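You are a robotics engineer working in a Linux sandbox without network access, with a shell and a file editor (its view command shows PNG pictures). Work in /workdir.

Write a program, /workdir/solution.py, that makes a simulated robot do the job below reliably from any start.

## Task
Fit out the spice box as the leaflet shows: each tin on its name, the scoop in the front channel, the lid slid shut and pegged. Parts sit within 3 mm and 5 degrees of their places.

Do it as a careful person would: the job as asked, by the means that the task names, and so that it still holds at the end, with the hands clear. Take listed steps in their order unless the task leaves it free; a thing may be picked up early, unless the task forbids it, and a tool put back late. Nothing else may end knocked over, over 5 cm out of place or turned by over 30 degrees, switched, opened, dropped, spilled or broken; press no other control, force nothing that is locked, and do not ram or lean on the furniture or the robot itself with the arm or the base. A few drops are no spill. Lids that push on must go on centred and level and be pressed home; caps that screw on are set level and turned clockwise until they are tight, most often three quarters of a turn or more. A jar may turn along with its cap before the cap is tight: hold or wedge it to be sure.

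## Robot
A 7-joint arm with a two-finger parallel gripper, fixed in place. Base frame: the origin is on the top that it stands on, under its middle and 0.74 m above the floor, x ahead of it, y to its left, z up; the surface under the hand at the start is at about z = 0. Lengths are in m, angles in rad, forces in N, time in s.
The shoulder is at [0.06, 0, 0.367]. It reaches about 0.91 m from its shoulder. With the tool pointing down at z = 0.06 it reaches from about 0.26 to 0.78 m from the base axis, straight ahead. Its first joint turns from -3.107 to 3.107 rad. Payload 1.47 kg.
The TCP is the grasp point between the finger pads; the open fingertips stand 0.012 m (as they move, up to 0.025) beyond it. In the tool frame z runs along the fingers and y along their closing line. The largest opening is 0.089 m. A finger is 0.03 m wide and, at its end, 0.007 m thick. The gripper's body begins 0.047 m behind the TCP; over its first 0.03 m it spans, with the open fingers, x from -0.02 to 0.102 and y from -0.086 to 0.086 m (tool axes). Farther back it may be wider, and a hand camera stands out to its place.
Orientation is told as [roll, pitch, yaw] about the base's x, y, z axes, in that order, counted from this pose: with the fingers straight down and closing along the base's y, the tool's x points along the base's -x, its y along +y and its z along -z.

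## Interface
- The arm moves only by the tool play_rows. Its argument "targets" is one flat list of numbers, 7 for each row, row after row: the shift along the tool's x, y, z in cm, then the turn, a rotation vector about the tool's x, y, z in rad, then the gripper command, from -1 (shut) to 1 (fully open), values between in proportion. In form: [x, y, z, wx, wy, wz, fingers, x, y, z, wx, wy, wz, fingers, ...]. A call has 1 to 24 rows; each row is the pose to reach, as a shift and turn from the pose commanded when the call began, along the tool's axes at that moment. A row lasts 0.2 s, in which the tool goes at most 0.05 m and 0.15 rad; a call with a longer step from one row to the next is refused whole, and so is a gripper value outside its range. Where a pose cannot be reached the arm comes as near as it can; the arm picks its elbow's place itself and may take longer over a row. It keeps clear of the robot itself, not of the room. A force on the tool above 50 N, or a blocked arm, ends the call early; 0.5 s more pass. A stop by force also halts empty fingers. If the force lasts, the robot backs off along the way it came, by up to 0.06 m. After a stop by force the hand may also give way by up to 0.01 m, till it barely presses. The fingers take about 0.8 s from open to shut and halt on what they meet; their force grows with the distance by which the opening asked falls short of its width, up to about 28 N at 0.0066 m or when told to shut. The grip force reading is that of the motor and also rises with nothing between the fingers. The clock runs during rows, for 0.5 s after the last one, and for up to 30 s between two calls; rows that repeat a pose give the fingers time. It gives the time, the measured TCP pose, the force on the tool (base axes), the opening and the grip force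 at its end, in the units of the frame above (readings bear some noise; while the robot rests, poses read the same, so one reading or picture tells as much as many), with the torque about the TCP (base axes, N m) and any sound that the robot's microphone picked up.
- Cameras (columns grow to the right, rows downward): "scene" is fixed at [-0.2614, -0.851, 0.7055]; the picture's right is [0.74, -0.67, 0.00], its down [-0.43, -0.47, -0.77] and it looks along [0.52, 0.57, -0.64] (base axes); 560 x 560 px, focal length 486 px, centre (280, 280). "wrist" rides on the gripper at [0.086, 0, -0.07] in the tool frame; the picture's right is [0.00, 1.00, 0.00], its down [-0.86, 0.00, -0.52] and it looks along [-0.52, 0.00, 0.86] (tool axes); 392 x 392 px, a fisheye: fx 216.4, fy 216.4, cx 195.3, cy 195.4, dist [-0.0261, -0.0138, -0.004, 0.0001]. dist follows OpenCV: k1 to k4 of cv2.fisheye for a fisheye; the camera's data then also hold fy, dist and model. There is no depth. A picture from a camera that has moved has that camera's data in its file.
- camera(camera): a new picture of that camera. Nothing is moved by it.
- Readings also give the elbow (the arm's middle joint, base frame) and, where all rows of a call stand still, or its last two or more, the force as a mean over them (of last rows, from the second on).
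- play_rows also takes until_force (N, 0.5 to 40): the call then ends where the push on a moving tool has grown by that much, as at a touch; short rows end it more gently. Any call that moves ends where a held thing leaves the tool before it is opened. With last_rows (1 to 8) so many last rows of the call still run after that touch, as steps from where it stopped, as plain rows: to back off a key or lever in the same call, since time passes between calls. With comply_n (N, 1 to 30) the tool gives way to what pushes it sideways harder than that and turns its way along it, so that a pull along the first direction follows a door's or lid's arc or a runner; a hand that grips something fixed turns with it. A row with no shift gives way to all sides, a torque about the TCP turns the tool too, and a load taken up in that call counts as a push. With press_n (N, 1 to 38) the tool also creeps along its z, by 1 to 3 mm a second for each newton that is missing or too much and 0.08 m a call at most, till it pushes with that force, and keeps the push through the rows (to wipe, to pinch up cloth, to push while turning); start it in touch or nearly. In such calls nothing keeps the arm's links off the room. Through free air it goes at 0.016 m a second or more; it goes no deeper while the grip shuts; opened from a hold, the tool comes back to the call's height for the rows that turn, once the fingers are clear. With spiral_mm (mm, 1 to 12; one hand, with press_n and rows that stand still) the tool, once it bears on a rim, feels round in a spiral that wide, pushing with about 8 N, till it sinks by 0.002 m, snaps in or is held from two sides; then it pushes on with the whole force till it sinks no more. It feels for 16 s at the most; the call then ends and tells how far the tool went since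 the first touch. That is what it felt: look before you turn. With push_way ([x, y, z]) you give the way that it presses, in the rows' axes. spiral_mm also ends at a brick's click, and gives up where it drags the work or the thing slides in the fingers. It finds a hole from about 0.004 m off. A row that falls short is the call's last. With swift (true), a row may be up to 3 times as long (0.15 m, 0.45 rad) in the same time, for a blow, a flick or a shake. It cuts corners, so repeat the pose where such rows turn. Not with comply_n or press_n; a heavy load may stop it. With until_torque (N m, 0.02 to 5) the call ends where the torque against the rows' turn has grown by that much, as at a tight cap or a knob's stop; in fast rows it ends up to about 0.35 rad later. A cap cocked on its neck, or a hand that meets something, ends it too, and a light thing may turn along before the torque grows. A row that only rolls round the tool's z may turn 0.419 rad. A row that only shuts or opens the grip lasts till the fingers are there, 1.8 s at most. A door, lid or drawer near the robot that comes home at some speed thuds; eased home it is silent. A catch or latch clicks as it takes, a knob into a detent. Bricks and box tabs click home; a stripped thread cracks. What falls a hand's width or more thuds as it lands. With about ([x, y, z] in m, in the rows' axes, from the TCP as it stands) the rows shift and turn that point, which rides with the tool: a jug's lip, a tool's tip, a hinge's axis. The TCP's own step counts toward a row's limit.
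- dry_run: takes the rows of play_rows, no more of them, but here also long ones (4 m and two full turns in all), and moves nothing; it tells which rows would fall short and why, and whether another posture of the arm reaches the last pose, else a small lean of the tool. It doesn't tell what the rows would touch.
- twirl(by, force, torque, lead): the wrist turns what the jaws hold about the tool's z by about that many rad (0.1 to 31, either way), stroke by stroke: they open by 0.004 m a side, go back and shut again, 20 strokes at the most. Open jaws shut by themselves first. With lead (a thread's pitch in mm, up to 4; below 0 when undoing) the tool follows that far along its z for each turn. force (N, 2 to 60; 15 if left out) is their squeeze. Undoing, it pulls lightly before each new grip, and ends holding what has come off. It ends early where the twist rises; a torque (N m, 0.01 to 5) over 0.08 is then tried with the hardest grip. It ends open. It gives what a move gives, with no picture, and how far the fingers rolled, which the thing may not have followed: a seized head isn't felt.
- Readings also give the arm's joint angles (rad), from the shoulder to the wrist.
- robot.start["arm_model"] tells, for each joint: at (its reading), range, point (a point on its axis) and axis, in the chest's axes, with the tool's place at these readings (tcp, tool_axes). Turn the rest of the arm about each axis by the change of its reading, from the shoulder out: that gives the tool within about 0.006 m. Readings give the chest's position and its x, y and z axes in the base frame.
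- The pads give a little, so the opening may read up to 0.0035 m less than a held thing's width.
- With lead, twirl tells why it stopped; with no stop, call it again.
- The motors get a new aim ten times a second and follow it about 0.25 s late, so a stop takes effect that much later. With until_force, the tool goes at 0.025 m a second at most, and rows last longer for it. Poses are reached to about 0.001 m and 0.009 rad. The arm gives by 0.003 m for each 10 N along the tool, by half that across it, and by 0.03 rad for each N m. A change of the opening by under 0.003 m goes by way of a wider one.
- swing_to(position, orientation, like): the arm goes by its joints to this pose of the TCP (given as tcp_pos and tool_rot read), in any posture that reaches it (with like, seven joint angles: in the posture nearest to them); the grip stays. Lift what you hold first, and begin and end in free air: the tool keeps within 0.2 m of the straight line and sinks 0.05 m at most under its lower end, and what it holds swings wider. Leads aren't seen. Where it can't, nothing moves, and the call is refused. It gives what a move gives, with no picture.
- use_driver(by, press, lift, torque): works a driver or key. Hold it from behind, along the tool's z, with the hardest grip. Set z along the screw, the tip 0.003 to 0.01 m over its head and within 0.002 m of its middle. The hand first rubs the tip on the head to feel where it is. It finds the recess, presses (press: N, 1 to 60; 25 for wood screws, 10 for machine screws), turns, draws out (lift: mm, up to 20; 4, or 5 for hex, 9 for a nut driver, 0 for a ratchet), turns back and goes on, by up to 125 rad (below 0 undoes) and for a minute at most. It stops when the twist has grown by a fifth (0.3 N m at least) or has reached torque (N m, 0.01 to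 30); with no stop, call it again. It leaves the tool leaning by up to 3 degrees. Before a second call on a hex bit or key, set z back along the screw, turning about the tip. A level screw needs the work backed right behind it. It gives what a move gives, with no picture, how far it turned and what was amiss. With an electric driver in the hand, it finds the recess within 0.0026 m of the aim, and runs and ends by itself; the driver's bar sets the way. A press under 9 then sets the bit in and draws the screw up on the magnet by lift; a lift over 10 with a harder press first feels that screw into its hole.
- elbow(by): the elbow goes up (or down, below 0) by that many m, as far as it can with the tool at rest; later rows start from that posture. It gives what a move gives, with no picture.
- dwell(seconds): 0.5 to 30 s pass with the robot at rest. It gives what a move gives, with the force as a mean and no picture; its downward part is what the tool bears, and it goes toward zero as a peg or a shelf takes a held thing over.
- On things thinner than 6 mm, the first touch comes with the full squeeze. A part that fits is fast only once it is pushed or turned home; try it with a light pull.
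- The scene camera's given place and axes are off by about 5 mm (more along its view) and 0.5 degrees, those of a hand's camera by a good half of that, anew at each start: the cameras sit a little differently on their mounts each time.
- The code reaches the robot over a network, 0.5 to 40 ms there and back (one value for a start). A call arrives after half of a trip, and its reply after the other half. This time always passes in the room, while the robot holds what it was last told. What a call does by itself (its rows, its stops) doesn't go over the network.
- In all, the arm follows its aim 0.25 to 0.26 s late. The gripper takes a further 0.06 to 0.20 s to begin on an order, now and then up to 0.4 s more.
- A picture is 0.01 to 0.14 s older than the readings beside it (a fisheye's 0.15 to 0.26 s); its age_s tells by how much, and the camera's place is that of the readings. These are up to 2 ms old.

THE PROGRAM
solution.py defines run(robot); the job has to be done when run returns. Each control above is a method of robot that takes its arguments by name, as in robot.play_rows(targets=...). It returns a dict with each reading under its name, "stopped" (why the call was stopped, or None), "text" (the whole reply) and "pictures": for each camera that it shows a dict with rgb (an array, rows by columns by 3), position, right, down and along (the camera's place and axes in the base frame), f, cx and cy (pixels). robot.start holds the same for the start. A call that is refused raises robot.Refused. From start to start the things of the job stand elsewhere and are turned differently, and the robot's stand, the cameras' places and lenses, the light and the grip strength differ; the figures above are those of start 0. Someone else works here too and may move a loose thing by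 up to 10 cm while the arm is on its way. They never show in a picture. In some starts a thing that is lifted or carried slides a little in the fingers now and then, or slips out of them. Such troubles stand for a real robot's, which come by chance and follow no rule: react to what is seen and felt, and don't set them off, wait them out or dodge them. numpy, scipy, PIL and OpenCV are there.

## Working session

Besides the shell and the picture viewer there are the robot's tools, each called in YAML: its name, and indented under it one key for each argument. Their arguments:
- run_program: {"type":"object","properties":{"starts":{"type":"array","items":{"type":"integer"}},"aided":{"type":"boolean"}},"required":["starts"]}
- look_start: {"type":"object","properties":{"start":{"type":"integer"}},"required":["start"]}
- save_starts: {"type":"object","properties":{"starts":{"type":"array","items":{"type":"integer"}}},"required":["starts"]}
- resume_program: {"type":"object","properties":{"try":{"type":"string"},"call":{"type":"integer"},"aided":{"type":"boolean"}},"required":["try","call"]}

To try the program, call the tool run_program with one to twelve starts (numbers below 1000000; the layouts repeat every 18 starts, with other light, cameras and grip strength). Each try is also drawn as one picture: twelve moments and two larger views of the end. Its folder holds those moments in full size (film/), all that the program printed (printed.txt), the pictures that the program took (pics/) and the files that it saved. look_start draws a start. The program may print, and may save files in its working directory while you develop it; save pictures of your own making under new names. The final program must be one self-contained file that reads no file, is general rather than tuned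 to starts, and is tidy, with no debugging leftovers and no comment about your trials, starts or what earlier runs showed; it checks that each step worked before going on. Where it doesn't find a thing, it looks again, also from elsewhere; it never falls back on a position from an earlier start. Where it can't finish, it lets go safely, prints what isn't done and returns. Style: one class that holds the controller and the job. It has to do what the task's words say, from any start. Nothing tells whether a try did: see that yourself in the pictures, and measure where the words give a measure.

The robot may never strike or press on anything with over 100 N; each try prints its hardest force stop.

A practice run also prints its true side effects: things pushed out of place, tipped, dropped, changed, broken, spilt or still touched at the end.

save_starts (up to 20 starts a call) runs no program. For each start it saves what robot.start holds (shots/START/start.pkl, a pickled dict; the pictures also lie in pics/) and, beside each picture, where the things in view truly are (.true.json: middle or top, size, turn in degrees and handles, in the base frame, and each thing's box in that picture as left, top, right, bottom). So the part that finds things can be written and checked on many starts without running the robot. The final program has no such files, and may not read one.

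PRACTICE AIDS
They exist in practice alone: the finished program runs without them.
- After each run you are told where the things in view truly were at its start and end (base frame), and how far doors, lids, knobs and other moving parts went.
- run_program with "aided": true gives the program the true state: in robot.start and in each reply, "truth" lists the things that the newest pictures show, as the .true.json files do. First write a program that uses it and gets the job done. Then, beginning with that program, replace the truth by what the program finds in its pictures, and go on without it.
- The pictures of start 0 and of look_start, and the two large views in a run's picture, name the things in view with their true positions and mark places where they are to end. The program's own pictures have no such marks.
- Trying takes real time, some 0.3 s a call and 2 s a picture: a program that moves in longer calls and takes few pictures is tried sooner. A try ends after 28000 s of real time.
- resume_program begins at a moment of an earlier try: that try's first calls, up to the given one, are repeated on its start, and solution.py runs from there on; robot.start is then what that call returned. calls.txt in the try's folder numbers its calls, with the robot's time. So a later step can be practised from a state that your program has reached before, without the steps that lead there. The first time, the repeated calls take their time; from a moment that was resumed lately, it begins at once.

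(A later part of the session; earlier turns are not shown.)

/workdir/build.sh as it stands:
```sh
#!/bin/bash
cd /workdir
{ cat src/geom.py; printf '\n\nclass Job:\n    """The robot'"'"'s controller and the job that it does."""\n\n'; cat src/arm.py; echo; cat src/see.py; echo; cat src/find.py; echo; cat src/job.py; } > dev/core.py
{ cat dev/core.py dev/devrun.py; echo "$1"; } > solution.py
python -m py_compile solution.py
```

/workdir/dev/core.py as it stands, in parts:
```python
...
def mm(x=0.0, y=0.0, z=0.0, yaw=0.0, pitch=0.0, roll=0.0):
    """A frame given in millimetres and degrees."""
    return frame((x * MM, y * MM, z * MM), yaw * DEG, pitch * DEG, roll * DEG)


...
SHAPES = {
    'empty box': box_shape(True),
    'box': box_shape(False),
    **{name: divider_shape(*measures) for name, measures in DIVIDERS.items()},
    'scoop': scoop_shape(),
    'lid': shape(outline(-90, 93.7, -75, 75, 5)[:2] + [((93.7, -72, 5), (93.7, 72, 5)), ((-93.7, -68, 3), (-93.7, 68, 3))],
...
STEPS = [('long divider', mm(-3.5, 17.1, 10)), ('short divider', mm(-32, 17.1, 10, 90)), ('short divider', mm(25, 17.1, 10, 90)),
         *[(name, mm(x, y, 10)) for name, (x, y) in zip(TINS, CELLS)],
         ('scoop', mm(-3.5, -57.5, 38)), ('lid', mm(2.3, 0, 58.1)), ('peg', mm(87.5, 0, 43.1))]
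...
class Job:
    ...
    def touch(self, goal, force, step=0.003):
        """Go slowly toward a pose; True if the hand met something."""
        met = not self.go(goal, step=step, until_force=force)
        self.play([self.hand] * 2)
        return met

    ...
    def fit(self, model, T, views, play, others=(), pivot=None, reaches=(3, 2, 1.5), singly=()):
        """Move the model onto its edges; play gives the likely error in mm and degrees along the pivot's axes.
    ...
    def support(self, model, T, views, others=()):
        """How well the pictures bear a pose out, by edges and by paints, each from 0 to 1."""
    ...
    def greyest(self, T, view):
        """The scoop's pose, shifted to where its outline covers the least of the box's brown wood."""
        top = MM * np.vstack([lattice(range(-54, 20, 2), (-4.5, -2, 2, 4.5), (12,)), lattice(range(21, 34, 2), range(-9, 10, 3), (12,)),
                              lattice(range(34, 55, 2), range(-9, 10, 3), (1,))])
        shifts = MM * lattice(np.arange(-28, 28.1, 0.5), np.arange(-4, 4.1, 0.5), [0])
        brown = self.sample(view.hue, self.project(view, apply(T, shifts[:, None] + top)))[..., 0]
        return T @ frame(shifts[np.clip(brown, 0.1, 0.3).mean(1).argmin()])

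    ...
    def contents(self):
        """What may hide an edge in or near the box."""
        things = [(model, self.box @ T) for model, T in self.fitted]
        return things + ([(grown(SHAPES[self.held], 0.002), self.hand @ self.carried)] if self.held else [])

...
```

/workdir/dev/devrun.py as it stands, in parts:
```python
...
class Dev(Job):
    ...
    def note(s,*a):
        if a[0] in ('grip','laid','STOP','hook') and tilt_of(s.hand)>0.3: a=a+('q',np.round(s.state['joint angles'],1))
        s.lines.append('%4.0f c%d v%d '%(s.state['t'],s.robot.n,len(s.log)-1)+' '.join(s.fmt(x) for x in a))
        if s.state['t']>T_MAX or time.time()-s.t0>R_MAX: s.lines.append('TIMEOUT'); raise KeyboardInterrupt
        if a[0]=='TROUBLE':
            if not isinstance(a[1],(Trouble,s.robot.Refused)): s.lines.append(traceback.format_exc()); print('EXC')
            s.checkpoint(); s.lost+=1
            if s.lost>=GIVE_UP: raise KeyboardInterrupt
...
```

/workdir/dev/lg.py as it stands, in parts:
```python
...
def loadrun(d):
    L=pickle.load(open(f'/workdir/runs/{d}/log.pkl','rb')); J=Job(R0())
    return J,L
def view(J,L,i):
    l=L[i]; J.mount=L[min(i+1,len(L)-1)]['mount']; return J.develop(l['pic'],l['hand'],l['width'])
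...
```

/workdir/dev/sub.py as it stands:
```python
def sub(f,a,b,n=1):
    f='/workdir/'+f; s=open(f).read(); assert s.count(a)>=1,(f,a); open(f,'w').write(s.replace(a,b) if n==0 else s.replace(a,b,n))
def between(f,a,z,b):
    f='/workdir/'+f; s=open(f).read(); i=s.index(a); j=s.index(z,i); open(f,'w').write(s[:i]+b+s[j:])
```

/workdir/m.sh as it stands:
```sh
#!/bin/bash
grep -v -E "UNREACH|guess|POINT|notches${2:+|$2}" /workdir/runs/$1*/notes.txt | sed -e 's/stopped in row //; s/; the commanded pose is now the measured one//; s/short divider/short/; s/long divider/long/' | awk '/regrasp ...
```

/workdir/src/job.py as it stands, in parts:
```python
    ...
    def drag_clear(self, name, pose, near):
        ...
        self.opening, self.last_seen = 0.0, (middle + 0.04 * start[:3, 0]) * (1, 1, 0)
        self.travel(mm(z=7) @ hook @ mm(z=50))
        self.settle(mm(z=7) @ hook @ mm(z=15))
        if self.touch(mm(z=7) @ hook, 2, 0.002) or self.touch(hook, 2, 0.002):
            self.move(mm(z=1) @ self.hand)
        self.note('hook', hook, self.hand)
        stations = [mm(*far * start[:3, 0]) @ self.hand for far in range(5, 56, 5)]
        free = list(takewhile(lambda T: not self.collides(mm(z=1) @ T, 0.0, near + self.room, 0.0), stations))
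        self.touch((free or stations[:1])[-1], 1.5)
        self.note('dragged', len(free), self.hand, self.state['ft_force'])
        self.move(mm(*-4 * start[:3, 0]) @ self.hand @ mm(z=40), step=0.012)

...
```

```bash
cd /workdir; ./m.sh 063 "down|hold|truth"
```

```text
 727 c498 v-1 unwound [-0.97 -0.5  -0.02  2.42 -0.01  1.23  0.01]
 733 c502 v0 spot scoop 0.78 <166.2 -21.8 16.0|-85.5 0.0 0.0>
 745 c511 v3 spot scoop 0.44 <165.1 -22.0 28.0|-83.9 0.0 -180.0>
 745 c511 v3 inspect scoop 0.44 <165.1 -22.0 28.0|-83.9 0.0 -180.0>
 794 c525 v3 hook <160.7 -22.3 53.6|180.0 -42.0 0.0> <159.8 -21.6 53.6|-179.9 -42.2 -0.5> q [-0.2  0.3  0.1  2.9 -0.1  0.7  0. ]
 796 c527 v3 dragged 11 <165.8 -21.7 53.8|-179.9 -42.2 -0.5> [0.6, -0.2, -0.1]
 807 c540 v3 unwound [-0.17 -0.49  0.    2.41 -0.    1.23  0.  ]
 826 c553 v7 spot scoop 0.45 <170.7 -22.5 16.0|-84.5 0.0 0.0>
 826 c553 v7 inspect scoop 0.45 <170.7 -22.5 16.0|-84.5 0.0 0.0>
 852 c562 v10 spot scoop 0.49 <167.3 -7.9 26.4|96.8 0.0 90.0>
 852 c562 v10 inspect scoop 0.49 <167.3 -7.9 26.4|96.8 0.0 90.0>
 879 c571 v13 spot scoop 0.56 <170.9 -22.3 16.0|-84.4 0.0 0.0>
 927 c585 v13 hook <157.4 -22.5 48.0|180.0 -36.0 0.0> <157.8 -22.2 48.1|179.9 -36.2 0.0> q [ 0.1  0.3 -0.2  2.9 -0.   0.6 -0.1]
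 930 c587 v13 dragged 11 <179.2 -22.0 47.9|-179.6 -36.1 0.0> [-0.1, 0.1, -0.5]
 940 c600 v13 unwound [-0.15 -0.5  -0.01  2.41 -0.    1.23  0.  ]
 958 c612 v17 spot scoop 0.77 <185.4 -20.6 10.0|-89.3 0.0 0.0>
 992 c623 v17 hook <170.9 -20.9 42.2|180.0 -30.0 0.0> <170.4 -21.3 41.9|179.9 -30.0 0.0> q [-0.1  0.2 -0.   3.  -0.1  0.4  0. ]
 998 c625 v17 dragged 11 <225.5 -20.1 41.7|-179.7 -30.0 0.0> [0.4, 0.4, -0.8]
1008 c638 v17 unwound [-0.1  -0.5  -0.01  2.41 -0.01  1.23  0.01]
1025 c651 v21 spot scoop 0.47 <238.3 -20.2 10.0|-89.6 0.0 0.0>
1025 c651 v21 inspect scoop 0.47 <238.3 -20.2 10.0|-89.6 0.0 0.0>
1053 c660 v24 spot scoop 0.2 <131.4 -32.7 12.0|97.8 0.0 180.0>
1053 c660 v24 inspect scoop 0.2 <131.4 -32.7 12.0|97.8 0.0 180.0>
1079 c669 v27 spot scoop 0.44 <238.3 -20.0 10.0|-89.6 0.0 0.0>
1079 c669 v27 inspect scoop 0.44 <238.3 -20.0 10.0|-89.6 0.0 0.0>
1079 c670 v27 take scoop 0.9 <238.2 4.8 38.5|90.4 0.0 0.0>
1104 c675 v28 spot scoop 0.52 <238.3 -20.3 10.0|-89.6 0.0 0.0>
1120 c686 v28 grip scoop 0.0122 <0.3 -0.3 0.2|0.1 0.2 0.0> False
1154 c715 v29 unwound [-0.97 -0.5  -0.02  2.42 -0.01  1.23  0.01]
TIMEOUT
```

```bash
cd /workdir; python - <<'E'
exec(open('/workdir/dev/sub.py').read())
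sub('src/job.py','''        self.touch((free or stations[:1])[-1], 1.5)
        self.note('dragged', len(free), self.hand, self.state['ft_force'])
''','''        for rise in (0, 0.5, 1, 1.5):
            met = self.touch(mm(z=rise) @ (free or stations[:1])[-1], 1.5)
            self.note('dragged', len(free), self.hand, self.state['ft_force'])
            if not met or np.hypot(*self.state['ft_force'][:2]) > 1.5:
                break
''')
E
./build.sh "GIVE_UP=10; T_MAX=2600; R_MAX=3000"
```

```text
(no output)
```

run_program:
  starts: [110,111,112,113,114,115,116,117,121,126]
  aided: true

```text
start 110: the program ran to its end; ended at 1125 s after 783 calls; force stops 0; side effects: none; picture: runs/064_start110/film.png
truly, at the start (base frame, m): spice box middle [0.248, 0.191, 0.035], turned -178.0 degrees; long divider middle [0.356, -0.047, 0.032], turned -90.0 degrees; short divider middle [0.416, 0.023, 0.032], turned -90.0 degrees; short divider middle [0.416, -0.117, 0.032], turned -90.0 degrees; turmeric tin middle [0.271, 0.54, 0.033], turned -92.0 degrees; chilli tin middle [0.327, 0.435, 0.033], turned -110.0 degrees; cumin tin middle [0.297, 0.618, 0.033], turned -101.0 degrees; kokum tin middle [0.352, 0.513, 0.033], turned -119.0 degrees; salt tin middle [0.258, 0.451, 0.033], turned -33.0 degrees; coriander tin middle [0.378, 0.591, 0.033], turned -128.0 degrees; spice scoop middle [0.191, 0.566, 0.022], turned -108.0 degrees; sliding lid middle [0.219, -0.023, 0.024], turned -90.0 degrees; lid peg middle [0.223, -0.192, 0.018], turned 159.0 degrees; divider board middle [0.291, -0.047, 0.016], turned -90.0 degrees; spice box leaflet middle [0.565, 0.365, 0.133], turned -93.0 degrees
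truly, at the end (base frame, m): spice box middle [0.269, 0.242, 0.035], turned 140.0 degrees; sliding lid middle [0.267, 0.244, 0.072], turned 140.0 degrees; lid peg middle [0.203, 0.299, 0.061], turned -161.0 degrees; tin board middle [0.281, 0.537, 0.008], turned -108.0 degrees; spice box leaflet middle [0.565, 0.365, 0.133], turned -93.0 degrees; divider board middle [0.291, -0.047, 0.016], turned -90.0 degrees
Mishap: the fingers did not close on the cumin.
The spice box is fitted out, shut and pegged.
fitted 12

start 111: the program ran to its end; ended at 1873 s after 901 calls; force stops 0; side effects: none; picture: runs/064_start111/film.png
truly, at the start (base frame, m): spice box middle [0.264, 0.293, 0.035], turned -93.0 degrees; long divider middle [0.364, 0.011, 0.032], turned -91.0 degrees; short divider middle [0.426, 0.08, 0.032], turned -91.0 degrees; short divider middle [0.423, -0.06, 0.032], turned -91.0 degrees; turmeric tin middle [0.26, 0.562, 0.033], turned -69.0 degrees; chilli tin middle [0.352, 0.488, 0.033], turned -87.0 degrees; cumin tin middle [0.253, 0.644, 0.033], turned -78.0 degrees; kokum tin middle [0.345, 0.569, 0.033], turned -96.0 degrees; salt tin middle [0.268, 0.48, 0.033], turned -60.0 degrees; coriander tin middle [0.338, 0.651, 0.033], turned -105.0 degrees; spice scoop middle [0.176, 0.554, 0.022], turned -85.0 degrees; sliding lid middle [0.228, 0.038, 0.024], turned -91.0 degrees; lid peg middle [0.217, -0.19, 0.018], turned 179.0 degrees; tin board middle [0.27, 0.563, 0.008], turned -85.0 degrees
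truly, at the end (base frame, m): spice box middle [0.264, 0.293, 0.035], turned -93.0 degrees; long divider middle [0.281, 0.296, 0.032], turned -93.0 degrees; short divider middle [0.28, 0.267, 0.032], turned 177.0 degrees; short divider middle [0.282, 0.324, 0.032], turned -3.0 degrees; turmeric tin middle [0.314, 0.352, 0.033], turned -93.0 degrees; chilli tin middle [0.311, 0.294, 0.033], turned -92.0 degrees; cumin tin middle [0.307, 0.237, 0.033], turned -94.0 degrees; kokum tin middle [0.257, 0.355, 0.033], turned -93.0 degrees; salt tin middle [0.254, 0.298, 0.033], turned -93.0 degrees; coriander tin middle [0.25, 0.241, 0.033], turned -94.0 degrees; spice scoop middle [0.21, 0.3, 0.044], turned -93.0 degrees; sliding lid middle [0.229, 0.038, 0.024], turned -92.0 degrees; lid peg middle [0.217, -0.19, 0.018], turned 179.0 degrees; divider board middle [0.3, 0.013, 0.016], turned -92.0 degrees; spice box leaflet middle [0.557, 0.378, 0.133], turned -89.0 degrees; tin board middle [0.27, 0.563, 0.008], turned -85.0 degrees
Mishap: the scoop is not in its place.
Mishap: found no way to take the scoop.
Mishap: found no way to take the scoop.
Mishap: found no way to take the scoop.
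Mishap: found no way to take the scoop.
Mishap: found no way to take the scoop.
Mishap: found no way to take the scoop.
Mishap: found no way to take the scoop.
Mishap: found no way to take the scoop.
fitted 9

start 112: the program ran to its end; ended at 1641 s after 881 calls; force stops 0; side effects: none; picture: runs/064_start112/film.png
truly, at the start (base frame, m): spice box middle [0.287, 0.159, 0.035], turned -85.0 degrees; long divider middle [0.404, -0.099, 0.032], turned -89.0 degrees; short divider middle [0.463, -0.028, 0.032], turned -89.0 degrees; short divider middle [0.465, -0.168, 0.032], turned -89.0 degrees; turmeric tin middle [0.338, 0.449, 0.033], turned 160.0 degrees; chilli tin middle [0.392, 0.349, 0.033], turned -103.0 degrees; cumin tin middle [0.353, 0.522, 0.033], turned -30.0 degrees; kokum tin middle [0.421, 0.42, 0.033], turned -179.0 degrees; salt tin middle [0.296, 0.369, 0.033], turned -156.0 degrees; coriander tin middle [0.424, 0.51, 0.033], turned -121.0 degrees; spice scoop middle [0.241, 0.462, 0.022], turned -101.0 degrees; sliding lid middle [0.267, -0.078, 0.024], turned -89.0 degrees; lid peg middle [0.252, -0.263, 0.018], turned 81.0 degrees; spice box leaflet middle [0.6, 0.276, 0.133], turned -91.0 degrees; divider board middle [0.339, -0.1, 0.016], turned -89.0 degrees
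truly, at the end (base frame, m): spice box middle [0.287, 0.159, 0.035], turned -85.0 degrees; long divider middle [0.303, 0.164, 0.032], turned 95.0 degrees; short divider middle [0.306, 0.136, 0.032], turned 5.0 degrees; short divider middle [0.301, 0.193, 0.032], turned 5.0 degrees; turmeric tin middle [0.326, 0.222, 0.033], turned -85.0 degrees; chilli tin middle [0.332, 0.167, 0.033], turned -84.0 degrees; cumin tin middle [0.335, 0.11, 0.033], turned -85.0 degrees; kokum tin middle [0.27, 0.218, 0.033], turned -85.0 degrees; salt tin middle [0.274, 0.162, 0.033], turned -86.0 degrees; coriander tin middle [0.28, 0.106, 0.033], turned -86.0 degrees; spice scoop middle [0.231, 0.159, 0.044], turned -85.0 degrees; sliding lid middle [0.266, -0.078, 0.024], turned -89.0 degrees; lid peg middle [0.252, -0.263, 0.018], turned 81.0 degrees; tin board middle [0.334, 0.444, 0.008], turned -101.0 degrees; spice box leaflet middle [0.6, 0.276, 0.133], turned -91.0 degrees; divider board middle [0.339, -0.1, 0.016], turned -89.0 degrees
Mishap: the arm did not get to [0.229 0.17  0.16 ]: it fell short.
Mishap: the arm did not get to [0.291 0.099 0.22 ]: it fell short.
Mishap: found no way to take the scoop.
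Mishap: found no way to take the scoop.
Mishap: found no way to take the scoop.
Mishap: found no way to take the scoop.
Mishap: found no way to take the scoop.
Mishap: found no way to take the scoop.
Mishap: found no way to take the scoop.
Mishap: found no way to take the scoop.
fitted 9

start 113: the program ran to its end; ended at 1578 s after 871 calls; force stops 0; side effects: none; picture: runs/064_start113/film.png
truly, at the start (base frame, m): spice box middle [0.274, 0.172, 0.035], turned -96.0 degrees; long divider middle [0.354, -0.086, 0.032], turned -90.0 degrees; short divider middle [0.415, -0.016, 0.032], turned -90.0 degrees; short divider middle [0.414, -0.156, 0.032], turned -90.0 degrees; turmeric tin middle [0.279, 0.457, 0.033], turned -57.0 degrees; chilli tin middle [0.384, 0.403, 0.033], turned -75.0 degrees; cumin tin middle [0.255, 0.536, 0.033], turned -66.0 degrees; kokum tin middle [0.36, 0.482, 0.033], turned -84.0 degrees; salt tin middle [0.302, 0.379, 0.033], turned -48.0 degrees; coriander tin middle [0.337, 0.56, 0.033], turned -93.0 degrees; spice scoop middle [0.212, 0.445, 0.021], turned 93.0 degrees; sliding lid middle [0.217, -0.061, 0.024], turned -90.0 degrees; lid peg middle [0.222, -0.281, 0.018], turned -67.0 degrees; spice box leaflet middle [0.566, 0.298, 0.133], turned -91.0 degrees; tin board middle [0.288, 0.46, 0.008], turned -73.0 degrees
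truly, at the end (base frame, m): spice box middle [0.274, 0.172, 0.035], turned -96.0 degrees; long divider middle [0.291, 0.174, 0.032], turned 84.0 degrees; short divider middle [0.288, 0.146, 0.032], turned -6.0 degrees; short divider middle [0.294, 0.203, 0.032], turned -6.0 degrees; turmeric tin middle [0.326, 0.227, 0.033], turned -95.0 degrees; chilli tin middle [0.319, 0.172, 0.033], turned -96.0 degrees; cumin tin middle [0.313, 0.115, 0.033], turned -97.0 degrees; kokum tin middle [0.269, 0.234, 0.033], turned -97.0 degrees; salt tin middle [0.263, 0.177, 0.033], turned -97.0 degrees; coriander tin middle [0.256, 0.122, 0.033], turned -97.0 degrees; spice scoop middle [0.219, 0.181, 0.044], turned -96.0 degrees; sliding lid middle [0.217, -0.061, 0.024], turned -90.0 degrees; lid peg middle [0.222, -0.281, 0.018], turned -67.0 degrees; tin board middle [0.288, 0.46, 0.008], turned -73.0 degrees; divider board middle [0.289, -0.085, 0.016], turned -90.0 degrees; spice box leaflet middle [0.566, 0.298, 0.133], turned -91.0 degrees
Mishap: the fingers did not close on the kokum.
Mishap: the arm did not get to [0.219 0.192 0.156]: it fell short.
Mishap: found no way to take the scoop.
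Mishap: found no way to take the scoop.
Mishap: found no way to take the scoop.
Mishap: found no way to take the scoop.
Mishap: found no way to take the scoop.
Mishap: found no way to take the scoop.
Mishap: found no way to take the scoop.
Mishap: found no way to take the scoop.
fitted 9

start 114: the program ran to its end; ended at 1245 s after 909 calls; force stops 0; side effects: none; picture: runs/064_start114/film.png
truly, at the start (base frame, m): spice box middle [0.403, 0.068, 0.035], turned -141.0 degrees; long divider middle [0.289, -0.214, 0.032], turned -135.0 degrees; short divider middle [0.381, -0.207, 0.032], turned -135.0 degrees; short divider middle [0.282, -0.306, 0.032], turned -135.0 degrees; turmeric tin middle [0.633, 0.259, 0.033], turned -127.0 degrees; chilli tin middle [0.619, 0.142, 0.033], turned -145.0 degrees; cumin tin middle [0.698, 0.308, 0.033], turned -136.0 degrees; kokum tin middle [0.684, 0.191, 0.033], turned -154.0 degrees; salt tin middle [0.562, 0.193, 0.033], turned 15.0 degrees; coriander tin middle [0.772, 0.237, 0.033], turned 19.0 degrees; spice scoop middle [0.581, 0.327, 0.022], turned -143.0 degrees; sliding lid middle [0.209, -0.101, 0.024], turned -135.0 degrees; lid peg middle [0.109, -0.19, 0.029], turned -135.0 degrees; divider board middle [0.243, -0.168, 0.016], turned -135.0 degrees
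truly, at the end (base frame, m): spice box middle [0.404, 0.066, 0.035], turned -129.0 degrees; sliding lid middle [0.402, 0.063, 0.072], turned -129.0 degrees; lid peg middle [0.35, -0.003, 0.061], turned -4.0 degrees; divider board middle [0.243, -0.168, 0.016], turned -135.0 degrees; spice box leaflet middle [0.746, -0.038, 0.133], turned -136.0 degrees
Mishap: the fingers met something on their way to the peg.
The spice box is fitted out, shut and pegged.
fitted 12

start 115: the program ran to its end; ended at 984 s after 697 calls; force stops 0; side effects: none; picture: runs/064_start115/film.png
truly, at the start (base frame, m): spice box middle [0.247, 0.242, 0.035], turned -91.0 degrees; long divider middle [0.355, -0.052, 0.032], turned -91.0 degrees; short divider middle [0.416, 0.018, 0.032], turned -91.0 degrees; short divider middle [0.414, -0.122, 0.032], turned -91.0 degrees; turmeric tin middle [0.281, 0.518, 0.033], turned -58.0 degrees; chilli tin middle [0.385, 0.463, 0.033], turned -76.0 degrees; cumin tin middle [0.258, 0.597, 0.033], turned -67.0 degrees; kokum tin middle [0.363, 0.541, 0.033], turned -85.0 degrees; salt tin middle [0.304, 0.439, 0.033], turned -49.0 degrees; coriander tin middle [0.34, 0.62, 0.033], turned -94.0 degrees; spice scoop middle [0.199, 0.495, 0.022], turned -74.0 degrees; sliding lid middle [0.218, -0.026, 0.024], turned -91.0 degrees; lid peg middle [0.226, -0.178, 0.017], turned 120.0 degrees; spice box leaflet middle [0.579, 0.309, 0.133], turned -89.0 degrees; tin board middle [0.291, 0.521, 0.008], turned -74.0 degrees; divider board middle [0.29, -0.051, 0.016], turned -91.0 degrees
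truly, at the end (base frame, m): spice box middle [0.247, 0.242, 0.035], turned -91.0 degrees; sliding lid middle [0.247, 0.238, 0.072], turned -91.0 degrees; lid peg middle [0.246, 0.154, 0.061], turned -172.0 degrees; divider board middle [0.29, -0.05, 0.016], turned -91.0 degrees; spice box leaflet middle [0.579, 0.309, 0.133], turned -89.0 degrees; tin board middle [0.291, 0.521, 0.008], turned -74.0 degrees
The spice box is fitted out, shut and pegged.
fitted 12

start 116: the program ran to its end; ended at 726 s after 317 calls; force stops 0; side effects: sp cross is still touched; picture: runs/064_start116/film.png
truly, at the start (base frame, m): spice box middle [0.286, 0.236, 0.035], turned -97.0 degrees; long divider middle [0.402, -0.031, 0.032], turned -88.0 degrees; short divider middle [0.46, 0.041, 0.032], turned -88.0 degrees; short divider middle [0.464, -0.099, 0.032], turned -88.0 degrees; turmeric tin middle [0.328, 0.533, 0.033], turned -91.0 degrees; chilli tin middle [0.386, 0.43, 0.033], turned -109.0 degrees; cumin tin middle [0.352, 0.612, 0.033], turned -100.0 degrees; kokum tin middle [0.423, 0.512, 0.033], turned -50.0 degrees; salt tin middle [0.305, 0.455, 0.033], turned -82.0 degrees; coriander tin middle [0.433, 0.587, 0.033], turned -127.0 degrees; spice scoop middle [0.235, 0.552, 0.022], turned 42.0 degrees; sliding lid middle [0.264, -0.011, 0.024], turned -88.0 degrees; lid peg middle [0.26, -0.224, 0.018], turned -91.0 degrees; divider board middle [0.337, -0.033, 0.016], turned -88.0 degrees
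truly, at the end (base frame, m): spice box middle [0.286, 0.236, 0.035], turned -97.0 degrees; long divider middle [0.428, -0.029, 0.019], turned -89.0 degrees; short divider middle [0.46, 0.04, 0.032], turned -88.0 degrees; short divider middle [0.465, -0.098, 0.032], turned -88.0 degrees; turmeric tin middle [0.328, 0.533, 0.033], turned -91.0 degrees; chilli tin middle [0.386, 0.43, 0.033], turned -109.0 degrees; cumin tin middle [0.352, 0.612, 0.033], turned -100.0 degrees; kokum tin middle [0.423, 0.512, 0.033], turned -50.0 degrees; salt tin middle [0.305, 0.455, 0.033], turned -82.0 degrees; coriander tin middle [0.433, 0.587, 0.033], turned -127.0 degrees; spice scoop middle [0.235, 0.552, 0.022], turned 42.0 degrees; sliding lid middle [0.264, -0.011, 0.024], turned -88.0 degrees; lid peg middle [0.26, -0.224, 0.018], turned -91.0 degrees; divider board middle [0.337, -0.033, 0.016], turned -88.0 degrees; spice box leaflet middle [0.612, 0.344, 0.133], turned -90.0 degrees
Mishap: the long divider slipped out of the fingers.
Mishap: the hand did not get to [ 0.426 -0.006  0.058]: stopped in row 2: the force on the tool changed by as much as was asked; the commanded pose now lies on the row's line, as far along as the tool got.
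Mishap: the hand did not get to [ 0.427 -0.055  0.057]: stopped in row 2: the force on the tool changed by as much as was asked; the commanded pose now lies on the row's line, as far along as the tool got.
Mishap: the hand did not get to [ 0.426 -0.009  0.056]: stopped in row 2: the force on the tool changed by as much as was asked; the commanded pose now lies on the row's line, as far along as the tool got.
Mishap: the hand did not get to [0.425 0.031 0.057]: stopped in row 2: the force on the tool changed by as much as was asked; the commanded pose now lies on the row's line, as far along as the tool got.
Mishap: the hand did not get to [ 0.428 -0.089  0.057]: stopped in row 2: the force on the tool changed by as much as was asked; the commanded pose now lies on the row's line, as far along as the tool got.
Mishap: the hand did not get to [ 0.427 -0.06   0.056]: stopped in row 3: the force on the tool changed by as much as was asked; the commanded pose now lies on the row's line, as far along as the tool got.
Mishap: the hand did not get to [ 0.427 -0.051  0.059]: stopped in row 2: the force on the tool changed by as much as was asked; the commanded pose now lies on the row's line, as far along as the tool got.
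Mishap: the hand did not get to [ 0.428 -0.089  0.056]: stopped in row 3: the force on the tool changed by as much as was asked; the commanded pose now lies on the row's line, as far along as the tool got.
Mishap: the hand did not get to [ 0.427 -0.048  0.056]: stopped in row 3: the force on the tool changed by as much as was asked; the commanded pose now lies on the row's line, as far along as the tool got.
fitted 0

start 117: the program ran to its end; ended at 853 s after 583 calls; force stops 0; side effects: none; picture: runs/064_start117/film.png
truly, at the start (base frame, m): spice box middle [0.313, 0.196, 0.035], turned -88.0 degrees; long divider middle [0.41, -0.097, 0.032], turned -90.0 degrees; short divider middle [0.47, -0.028, 0.032], turned -90.0 degrees; short divider middle [0.47, -0.168, 0.032], turned -90.0 degrees; turmeric tin middle [0.309, 0.484, 0.033], turned -69.0 degrees; chilli tin middle [0.4, 0.41, 0.033], turned -87.0 degrees; cumin tin middle [0.302, 0.566, 0.033], turned -78.0 degrees; kokum tin middle [0.394, 0.491, 0.033], turned -96.0 degrees; salt tin middle [0.299, 0.412, 0.033], turned -1.0 degrees; coriander tin middle [0.387, 0.573, 0.033], turned -105.0 degrees; spice scoop middle [0.224, 0.477, 0.022], turned -85.0 degrees; sliding lid middle [0.29, -0.054, 0.024], turned 97.0 degrees; lid peg middle [0.265, -0.207, 0.029], turned -90.0 degrees; spice box leaflet middle [0.606, 0.334, 0.133], turned -95.0 degrees; tin board middle [0.319, 0.485, 0.008], turned -85.0 degrees
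truly, at the end (base frame, m): spice box middle [0.313, 0.195, 0.035], turned -88.0 degrees; sliding lid middle [0.314, 0.192, 0.072], turned -88.0 degrees; lid peg middle [0.316, 0.108, 0.061], turned 81.0 degrees; divider board middle [0.345, -0.097, 0.016], turned -90.0 degrees; spice box leaflet middle [0.606, 0.334, 0.133], turned -95.0 degrees; tin board middle [0.319, 0.485, 0.008], turned -85.0 degrees
The spice box is fitted out, shut and pegged.
fitted 12

start 121: the program ran to its end; ended at 983 s after 732 calls; force stops 0; side effects: none; picture: runs/064_start121/film.png
truly, at the start (base frame, m): spice box middle [0.328, 0.28, 0.035], turned -86.0 degrees; long divider middle [0.408, 0.005, 0.032], turned -93.0 degrees; short divider middle [0.471, 0.072, 0.032], turned -93.0 degrees; short divider middle [0.464, -0.068, 0.032], turned -93.0 degrees; turmeric tin middle [0.304, 0.541, 0.033], turned -78.0 degrees; chilli tin middle [0.384, 0.435, 0.033], turned -29.0 degrees; cumin tin middle [0.31, 0.639, 0.033], turned 100.0 degrees; kokum tin middle [0.389, 0.534, 0.033], turned -105.0 degrees; salt tin middle [0.298, 0.459, 0.033], turned -69.0 degrees; coriander tin middle [0.395, 0.616, 0.033], turned -114.0 degrees; spice scoop middle [0.219, 0.547, 0.022], turned -94.0 degrees; sliding lid middle [0.272, 0.036, 0.024], turned -93.0 degrees; lid peg middle [0.258, -0.098, 0.029], turned -93.0 degrees; spice box leaflet middle [0.594, 0.441, 0.133], turned -87.0 degrees; tin board middle [0.314, 0.54, 0.008], turned -94.0 degrees
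truly, at the end (base frame, m): spice box middle [0.328, 0.279, 0.035], turned -86.0 degrees; sliding lid middle [0.328, 0.275, 0.072], turned -86.0 degrees; lid peg middle [0.334, 0.192, 0.061], turned 101.0 degrees; divider board middle [0.343, 0.009, 0.016], turned -93.0 degrees; spice box leaflet middle [0.594, 0.441, 0.133], turned -87.0 degrees; tin board middle [0.314, 0.54, 0.008], turned -94.0 degrees
The spice box is fitted out, shut and pegged.
fitted 12

start 126: the program ran to its end; ended at 1292 s after 876 calls; force stops 0; side effects: none; picture: runs/064_start126/film.png
truly, at the start (base frame, m): spice box middle [0.28, -0.307, 0.035], turned -90.0 degrees; long divider middle [0.301, -0.572, 0.032], turned -90.0 degrees; short divider middle [0.361, -0.502, 0.032], turned -90.0 degrees; short divider middle [0.36, -0.642, 0.032], turned -90.0 degrees; turmeric tin middle [0.25, -0.016, 0.033], turned -70.0 degrees; chilli tin middle [0.341, -0.092, 0.033], turned -88.0 degrees; cumin tin middle [0.244, 0.066, 0.033], turned -79.0 degrees; kokum tin middle [0.335, -0.01, 0.033], turned -97.0 degrees; salt tin middle [0.248, -0.112, 0.033], turned -107.0 degrees; coriander tin middle [0.329, 0.072, 0.033], turned -106.0 degrees; spice scoop middle [0.165, -0.022, 0.022], turned -86.0 degrees; sliding lid middle [0.164, -0.547, 0.024], turned -90.0 degrees; lid peg middle [0.155, -0.681, 0.029], turned -90.0 degrees; spice box leaflet middle [0.566, -0.187, 0.133], turned -94.0 degrees; divider board middle [0.236, -0.572, 0.016], turned -90.0 degrees
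truly, at the end (base frame, m): spice box middle [0.281, -0.307, 0.035], turned -90.0 degrees; sliding lid middle [0.281, -0.31, 0.072], turned -90.0 degrees; lid peg middle [0.281, -0.396, 0.061], turned 35.0 degrees; divider board middle [0.236, -0.571, 0.016], turned -90.0 degrees; spice box leaflet middle [0.566, -0.187, 0.133], turned -94.0 degrees; tin board middle [0.26, -0.015, 0.008], turned -86.0 degrees
Mishap: the scoop is not where it seemed to be.
The spice box is fitted out, shut and pegged.
fitted 12
```

```bash
cd /workdir; for r in 111 112 113; do echo == $r; ./m.sh 064_start$r "hold|truth" | awk '/take scoop/{f=1} f' | head -14; done; echo == 116; ./m.sh 064_start116 "hold" | head -24 | cut -c1-150
```

```text
== 111
 588 c420 v49 take scoop 0.6 <172.5 577.2 38.5|-83.8 0.0 0.0>
 593 c425 v50 spot scoop 0.67 <177.2 554.4 16.0|-84.1 0.0 0.0>
 605 c432 v50 grip scoop 0.0121 <0.2 -0.0 -0.3|0.2 0.2 0.2> False
 618 c442 v51 down scoop <-2.4 0.6 14.9|0.1 0.0 -0.2>
 624 c448 v51 down scoop <-3.5 0.5 13.9|-0.0 0.0 -0.3>
 629 c452 v51 down scoop <0.1 -0.6 1.7|0.2 0.2 0.1>
 636 c459 v52 seated scoop 0.29 0.74 <0.5 2.8 0.0|0.1 0.0 0.0>
 636 c459 v52 TROUBLE the scoop is not in its place
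 658 c478 v57 spot scoop 0.47 <211.5 299.7 38.0|-92.3 0.0 0.0>
 658 c478 v57 inspect scoop 0.47 <211.5 299.7 38.0|-92.3 0.0 0.0>
 690 c488 v60 spot scoop 0.07 <223.8 417.3 10.4|5.0 0.0 -90.0>
 690 c488 v60 inspect scoop 0.16 <233.1 431.0 55.6|-174.7 17.7 -89.5>
 719 c497 v63 spot scoop 0.07 <221.0 417.1 10.4|5.1 0.0 -90.0>
 719 c497 v63 inspect scoop 0.15 <241.7 431.6 64.7|-174.7 12.9 -89.4>
== 112
 706 c505 v51 take scoop 0.4 <243.0 487.3 44.5|-99.9 0.0 0.0>
 711 c510 v52 spot scoop 0.74 <239.6 462.6 16.0|-100.8 0.0 0.0>
 723 c517 v52 grip scoop 0.0118 <0.3 -0.0 -0.5|-0.6 -0.1 -0.1> False
 740 c529 v53 down scoop <-1.2 0.5 4.8|-0.1 -0.3 -0.2>
 744 c533 v53 TROUBLE the arm did not get to [0.229 0.17  0.16 ]: it fell short
 747 c536 v53 TROUBLE the arm did not get to [0.291 0.099 0.22 ]: it fell short
 757 c548 v53 unwound [ 0.76 -0.5   0.02  2.41  0.01  1.23 -0.01]
 777 c564 v58 spot scoop 0.5 <229.5 159.5 38.0|-85.3 0.0 0.0>
 777 c564 v58 inspect scoop 0.5 <229.5 159.5 38.0|-85.3 0.0 0.0>
 800 c573 v61 spot scoop 0.09 <242.2 321.0 10.4|166.0 0.0 90.0>
 800 c573 v61 inspect scoop 0.09 <242.2 321.0 10.4|166.0 0.0 90.0>
 828 c583 v64 spot scoop 0.08 <343.6 301.4 10.4|165.1 0.0 90.0>
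 828 c583 v64 inspect scoop 0.19 <374.2 257.1 102.6|-85.1 -20.4 90.0>
 828 c583 v64 TROUBLE found no way to take the scoop
== 113
 697 c500 v58 take scoop 0.0 <213.3 421.3 44.5|-88.5 0.0 0.0>
 702 c505 v59 spot scoop 0.78 <210.7 445.4 10.0|92.8 0.0 0.0>
 713 c511 v59 grip scoop 0.012 <0.1 0.2 3.7|0.0 -0.2 0.1> True
 735 c522 v60 down scoop <0.6 0.8 -2.4|0.1 -0.1 -0.4>
 749 c536 v60 TROUBLE the arm did not get to [0.219 0.192 0.156]: it fell short
 761 c550 v60 unwound [ 0.88 -0.5  -0.01  2.42 -0.    1.23  0.  ]
 781 c566 v65 spot scoop 0.47 <218.8 181.1 38.0|-96.7 0.0 0.0>
 781 c566 v65 inspect scoop 0.47 <218.8 181.1 38.0|-96.7 0.0 0.0>
 805 c575 v68 spot scoop 0.1 <292.6 330.7 10.4|17.6 0.0 90.0>
 805 c575 v68 inspect scoop 0.11 <290.1 315.1 82.8|-166.0 20.9 90.0>
 839 c584 v71 spot scoop 0.1 <394.8 347.8 10.4|-162.9 0.0 90.0>
 839 c584 v71 inspect scoop 0.1 <394.8 347.8 10.4|-162.9 0.0 90.0>
 839 c584 v71 TROUBLE found no way to take the scoop
 887 c602 v76 spot scoop 0.48 <218.7 181.1 38.0|-96.7 0.0 0.0>
== 116
 100 c55 v13 spot long 0.92 <400.7 -30.4 10.0|91.6 0.0 0.0>
 100 c56 v13 take long 0.0 <400.7 -30.4 60.0|91.6 0.0 0.0>
 105 c61 v14 spot long 0.78 <400.8 -30.3 10.0|91.6 0.0 0.0>
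 131 c78 v14 grip long 0.0049 <-0.2 -0.6 0.5|0.3 -0.2 -0.3> False
 135 c82 v14 STOP 1: the held thing left the tool <401.2 -30.9 101.5|91.9 -0.2 -0.3>
 135 c82 v14 TROUBLE the long slipped out of the fingers
 162 c102 v19 spot long 0.19 <404.0 -29.3 12.4|91.3 0.0 90.0>
 162 c102 v19 inspect long 0.68 <405.2 -29.3 24.7|91.3 0.0 105.4>
 162 c102 v19 near lid <263.6 -10.9 10.0|93.0 0.0 0.0>
 162 c102 v19 near short <462.7 -98.8 10.0|91.7 0.0 0.0>
 162 c102 v19 regrasp 7.5 <11.8 19.5 16.6|150.9 7.6 103.4> 0.0437 0.0557 #1
 199 c107 v19 TROUBLE the hand did not get to [ 0.426 -0.006  0.058]: 2: the force on the tool changed by as much as was asked; the commanded pose now
 229 c128 v24 spot long 0.17 <403.7 -28.9 12.4|91.1 0.0 90.0>
 229 c128 v24 inspect long 0.63 <404.9 -29.2 23.9|91.4 0.4 102.6>
 229 c128 v24 near lid <265.3 -11.3 10.0|91.7 0.0 0.0>
 229 c128 v24 near short <458.5 41.4 10.0|91.8 0.0 0.0>
 229 c128 v24 regrasp 7.5 <-19.1 16.7 18.3|19.6 4.3 -101.9> 0.044 0.056 #1
 267 c133 v24 TROUBLE the hand did not get to [ 0.427 -0.055  0.057]: 2: the force on the tool changed by as much as was asked; the commanded pose now
 294 c153 v29 spot long 0.14 <463.7 -67.8 10.0|89.5 0.0 0.0>
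 294 c153 v29 inspect long 0.68 <404.8 -29.3 23.6|91.3 0.2 102.2>
 294 c153 v29 near lid <265.1 -11.4 10.0|91.7 0.0 0.0>
 294 c153 v29 near short <462.3 -98.9 10.0|91.6 0.0 0.0>
 294 c153 v29 regrasp 7.9 <15.4 15.4 18.7|170.2 2.1 102.0> 0.044 0.056 #1
 329 c158 v29 TROUBLE the hand did not get to [ 0.426 -0.009  0.056]: 2: the force on the tool changed by as much as was asked; the commanded pose now
```

```bash
cd /workdir; for r in 110 111 112 113 114 115 117 121 126; do echo $r $(grep -c unwound runs/064_start$r/notes.txt); done; python dev/fin.py 064 | grep "^064"
```

```text
110 0
111 0
112 2
113 2
114 0
115 0
117 0
121 1
126 5
064_start110 t 1085 lon(1,-1|0) sho(1,0|0) sho(0,0|0) tur(0,-1|0) chi(0,-1|1) cum(2,0|0) kok(2,-1|1) sal(0,0|0) cor(1,0|1) sco(-3,0|0) lid(1,0|0)
064_start111 t 1873 lon(0,0|0) sho(0,-1|0) sho(0,0|0) tur(-1,1|0) chi(0,1|1) cum(0,0|-1) kok(-1,1|0) sal(-1,1|0) cor(-1,0|-1) sco(-1,3|0) -
064_start112 t 1640 lon(0,-1|0) sho(-1,0|0) sho(0,0|0) tur(1,-1|0) chi(-1,0|1) cum(-1,-2|0) kok(0,0|0) sal(-1,-1|-1) cor(-1,0|-1) sco(-1,2|0) -
064_start113 t 1578 lon(0,0|0) sho(-1,0|0) sho(-1,0|0) tur(0,0|1) chi(-1,-1|0) cum(-1,-1|-1) kok(-1,0|-1) sal(0,0|-1) cor(-2,-1|-1) sco(0,2|0) -
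064_start114 t 1203 lon(0,1|0) sho(0,0|0) sho(0,1|0) tur(0,-2|0) chi(0,-1|0) cum(0,1|1) kok(0,1|1) sal(1,0|-1) cor(1,1|1) sco(2,2|0) lid(0,0|0)
064_start115 t 936 lon(0,-1|0) sho(1,-1|0) sho(1,-1|0) tur(2,0|1) chi(1,0|0) cum(0,0|-1) kok(0,0|0) sal(0,0|-1) cor(1,0|-2) sco(0,-1|0) lid(1,0|0)
064_start116 t 687 - - - - - - - - - - -
064_start117 t 823 lon(0,-1|0) sho(1,0|0) sho(0,0|-1) tur(0,1|1) chi(0,1|1) cum(0,0|-1) kok(0,1|0) sal(0,2|-14) cor(-1,0|1) sco(-1,-1|0) lid(1,1|0)
064_start121 t 927 lon(0,-1|0) sho(0,-1|0) sho(-1,-1|0) tur(0,0|4) chi(1,0|2) cum(1,0|-1) kok(0,0|1) sal(0,0|-1) cor(-1,1|0) sco(0,2|0) lid(0,0|0)
064_start126 t 1250 lon(0,0|0) sho(1,-1|0) sho(1,0|0) tur(2,-1|39) chi(0,-1|2) cum(0,0|2) kok(1,-1|1) sal(0,0|-1) cor(0,0|1) sco(0,-2|0) lid(1,0|0)
```

```bash
cd /workdir; grep -E "salt" runs/064_start117/notes.txt | cut -c1-140; grep -E "turmeric" runs/064_start126/notes.txt | cut -c1-140; grep -n "def lettering" -B32 -A40 src/find.py src/see.py | cut -d- -f3- | cut -c1-190; grep -n "def greyest" -A12 src/*.py | cut -d- -f3-; grep -n "def scan" -A26 src/*.py | cut -d- -f3-
```

```text
 501 c336 v40 guess salt 0.54 <300.3 412.8 10.0|0.0 0.0 0.0>
 501 c336 v40 guess salt 0.16 <387.3 571.8 10.0|0.0 0.0 0.0>
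 506 c339 v41 spot salt 0.82 <299.4 412.3 10.0|0.0 0.0 0.0>
 506 c340 v41 take salt 0.0 <299.4 412.3 69.5|-77.0 0.0 0.0>
 509 c344 v42 spot salt 0.79 <299.5 412.0 10.0|0.0 0.0 0.0>
 518 c349 v42 grip salt 0.014 <0.3 0.4 -0.2|0.1 0.0 0.0> False
 528 c356 v43 hold salt 0.62 <-0.1 -0.1 -1.2|-0.0 -0.8 -0.2> 0.63 <-0.0 -0.1 1.0|-0.0 1.1 -0.6>
 538 c360 v43 down salt <0.3 0.4 -1.5|0.1 -0.1 0.4>
 544 c367 v44 seated salt 0.84 0.72 <0.2 1.3 0.2|0.5 0.0 0.0>
 338 c210 v28 guess turmeric 0.46 <252.1 -19.1 10.0|0.0 0.0 0.0>
 338 c210 v28 guess turmeric 0.17 <342.1 -91.1 10.0|0.0 0.0 0.0>
 344 c213 v29 spot turmeric 0.5 <250.9 -16.3 10.0|0.0 0.0 0.0>
 344 c214 v29 take turmeric 0.7 <250.9 -16.3 69.5|162.0 0.0 0.0>
 351 c219 v30 spot turmeric 0.54 <250.7 -16.3 10.0|0.0 0.0 0.0>
 363 c227 v30 grip turmeric 0.0141 <0.1 -0.0 0.2|-0.1 0.0 0.0> False
 374 c236 v31 hold turmeric 0.77 <0.1 0.1 1.2|0.0 0.1 0.2> 0.8 <0.0 0.1 0.7|-0.0 -0.4 0.1>
 385 c241 v31 down turmeric <1.2 0.4 1.0|-0.1 -0.1 0.1>
 400 c256 v32 seated turmeric 0.85 0.61 <0.8 0.5 0.3|0.0 0.0 0.0>
        return T @ frame(shifts[np.clip(brown, 0.1, 0.3).mean(1).argmin()])

    def notches_right(self, name, T, views):
        """A divider's pose, turned over if its notches show on the other edge."""
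        _, notches, mouth = DIVIDERS[name]
        spots = np.r_[lattice(notches, (-2.4, 2.4), 22 + (mouth - 22) * np.array([0.4, 0.6, 0.8])), lattice(notches, (0,), (mouth,))]
        trios = MM * (spots[:, None] + lattice((-7, 0, 7), (0,), (0,)))

        def contrast(pose):
            gaps = [0]
            for view in views:
                clear = ~self.hidden(local(pose, self.eye(view)), trios, SHAPES[name].blocks) & self.in_sight(view, apply(pose, trios), self.known())
                hue = self.sample(view.hue, self.project(view, apply(pose, trios)))[clear.all(1)]
                gaps += list(np.linalg.norm(hue[:, ::2] - hue[:, 1:2], axis=2).min(1))
            return np.mean(gaps) * (1.3 if tilt_of(pose) < 0.5 else 1)
        self.note('notches', round(contrast(T), 3), round(contrast(T @ mm(z=44, roll=180)), 3))
        return max(T, T @ mm(z=44, roll=180), key=contrast)

    def tin_top(self, pose, view):
        """The brightness all over a tin's top, two pixels to the mm."""
        ticks = np.arange(-24, 24.1, 0.5)
        return self.sample(view.rgb, self.project(view, apply(pose, MM * lattice(ticks, ticks, [30]).reshape(97, 97, 3))), cv2.INTER_CUBIC).mean(2)

    def band(self, top, yaw, low, high, half=12):
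        """A strip of a tin's top, turned by a yaw in degrees, between two distances from its middle."""
        points = apply(mm(yaw=yaw), lattice(np.arange(-half, half + 0.1, 0.5), np.arange(low, high + 0.1, 0.5), [0]))
        return self.sample(top, 2 * points[:, 1::-1] + 48, cv2.INTER_CUBIC).reshape(4 * half + 1, -1)

    def ink(self, name, pose, view):
        way = cv2.MORPH_BLACKHAT if TINS[name] in ('white', 'yellow') else cv2.MORPH_TOPHAT
        return cv2.morphologyEx(np.log(self.tin_top(pose, view).clip(0) + 10), way, cv2.getStructuringElement(cv2.MORPH_ELLIPSE, (11, 11)))

src/see.py:319:    def lettering(self, name, pose, view):
        """A tin's pose turned so that its name reads from -y, as the labels in the box do; the name's look is kept."""
        top, ink = self.tin_top(pose, view), self.ink(name, pose, view)
        fine = np.abs(top - cv2.GaussianBlur(top, (0, 0), 2.5))
        rough = max(range(0, 360, 2), key=lambda yaw: np.sqrt(np.abs(self.band(fine, yaw, -16.5, -11.5))).mean())
        yaw = max(rough + np.arange(-12, 12.1, 0.5), key=lambda yaw: (np.diff(self.band(ink, yaw, -19.5, -9).mean(0)) ** 2).sum())
        self.label = self.band(ink, yaw, -17.5, -10.5, 13)
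        return pose @ mm(yaw=yaw)

    def relettering(self, name, pose, view):
        """A tin's pose turned a little, so that its name shows where it did before the tin was taken."""
        ink = self.ink(name, pose, view)
        match, yaw = max((cv2.matchTemplate(self.band(ink, yaw, -19, -9, 15), self.label, cv2.TM_CCOEFF_NORMED).max(), yaw) for yaw in np.arange(-15, 15.1, 0.5))
        return pose @ mm(yaw=yaw * (match > 0.5))

    def hole_last(self, T, views):
        """A lid's pose turned so that its x runs toward the end with the peg hole."""
        def dip(pose):
            return self.shade(views, apply(pose, MM * ring(1, 4, 4, 85))) - self.shade(views, apply(pose, MM * lattice([85], (-8, 8), [5])))
        return min(T, T @ mm(yaw=180), key=lambda pose: np.nan_to_num(dip(pose), nan=-0.25))
src/see.py:281:    def greyest(self, T, view):
        """The scoop's pose, shifted to where its outline covers the least of the box's brown wood."""
        top = MM * np.vstack([lattice(range(-54, 20, 2), (-4.5, -2, 2, 4.5), (12,)), lattice(range(21, 34, 2), range(-9, 10, 3), (12,)),
                              lattice(range(34, 55, 2), range(-9, 10, 3), (1,))])
        shifts = MM * lattice(np.arange(-28, 28.1, 0.5), np.arange(-4, 4.1, 0.5), [0])
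        brown = self.sample(view.hue, self.project(view, apply(T, shifts[:, None] + top)))[..., 0]
        return T @ frame(shifts[np.clip(brown, 0.1, 0.3).mean(1).argmin()])

    def notches_right(self, name, T, views):
        """A divider's pose, turned over if its notches show on the other edge."""
        _, notches, mouth = DIVIDERS[name]
        spots = np.r_[lattice(notches, (-2.4, 2.4), 22 + (mouth - 22) * np.array([0.4, 0.6, 0.8])), lattice(notches, (0,), (mouth,))]
        trios = MM * (spots[:, None] + lattice((-7, 0, 7), (0,), (0,)))
src/see.py:175:    def scan(self, model, rest, views, centre, reach, cell, others=(), most=3):
        """The likeliest poses within reach of a centre, for a thing that rests as given but for its yaw."""
        zenith = local(rest, rest[:3, 3] + (1e-4, 0, 5.0))
        mid, half = self.edges(model, zenith)
        mid, half = apply(rest, mid), half @ rest[:3, :3].T
        level = np.abs(half[:, 2]) < 0.85 * np.linalg.norm(half, axis=1)
        mid, half = mid[level], half[level]
        probes = [(p, 'edge', 0, np.exp(-2j * (np.arctan2(h[1], h[0]) + np.pi / 2)) / len(mid)) for p, h in zip(mid, half)]
        for group, (points, paints, sign) in enumerate(model.spots, 1):
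            points = points if sign > 0 else self.beside(model, points, zenith)
            probes += [(p, (sign, *paints), group, 1 / len(points)) for p in apply(rest, points)]
        places = np.array([probe[0] for probe in probes])
        layers = np.round(places[:, 2] / cell).astype(int)
        size = np.hypot(*places[:, :2].T).max()
        n, pad = int(reach / cell), int(size / cell) + 2
        ticks = np.arange(-n - pad, n + pad + 1) * cell
        ground = np.stack(np.meshgrid(centre[0] + ticks, centre[1] + ticks, [0.0]), -1)[:, :, 0]
        fields = {}
        for z in set(layers):
            plane = ground + (0, 0, z * cell)
            kinds = {probe[1] for probe, layer in zip(probes, layers) if layer == z}
            total, count = dict.fromkeys(kinds, 0), 0.25
            for view in views:
                pixels = self.project(view, plane)
                seen = self.in_sight(view, plane[::3, ::3], others).astype(np.float32)
                seen = cv2.erode(cv2.resize(seen, plane.shape[:2]), np.ones((2, 2)))
                seen *= ((self.eye(view)[2] - z * cell) / np.linalg.norm(plane - self.eye(view), axis=2)).astype(np.float32) ** 2
```

```bash
cd /workdir; cat > dev/e1.py <<'E'
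from lg import *
import glob,re
place=dict(STEPS)['scoop']; model=SHAPES['scoop']
for d in sorted(glob.glob('/workdir/runs/06[04]_*')):
    r=d.split('/')[-1]; J,L=loadrun(r); N=open(d+'/notes.txt').read()
    out=[]
    for tag,pat in (('E',r' v(\d+) seated (?:salt|coriander)'),('F',r' v(\d+) seated scoop')):
        for m in re.finditer(pat,N):
            i=int(m.group(1)); v=view(J,L,i); J.box=L[min(i+1,len(L)-1)]['box']; J.fitted=[(SHAPES[n],T) for n,T in STEPS[:9]]
            others=[(SHAPES['box'],J.box)]+J.contents()
            T=J.fit(model,J.greyest(J.box@place,v),[v],(0.2,0.2,0.2,0,0,2),others,reaches=(2,1.5))
            out.append('%s%.2f/%.2f'%(tag,*J.support(model,T,[v],others)))
    print(r[4:],*out)
E
cd dev; timeout 300 python e1.py
```

```text
start103 E0.14/0.04 E0.21/0.30 F0.57/0.74
start107 E0.07/0.05 E0.43/0.29 F0.51/0.74
start108 E0.38/0.10 E0.35/0.06 F0.61/0.74 F0.36/0.74
start110 E0.25/0.19 E0.13/0.05 F0.85/0.69 F0.59/0.68
start111 E0.23/0.11 E0.25/0.19 F0.29/0.74
start112 E0.17/0.04 E0.24/0.20
start113 E0.16/0.40 E0.46/0.23
start114 E0.25/0.17 E0.21/0.21 E0.25/0.30 F0.56/0.74
start115 E0.16/0.09 E0.23/0.09 F0.79/0.74 F0.79/0.74
start116
start117 E0.17/0.19 E0.27/0.33 F0.71/0.74 F0.65/0.74
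start121 E0.21/0.04 E0.09/0.12 F0.64/0.74
start126 E0.24/0.09 E0.17/0.04 F0.59/0.74 F0.52/0.74
```

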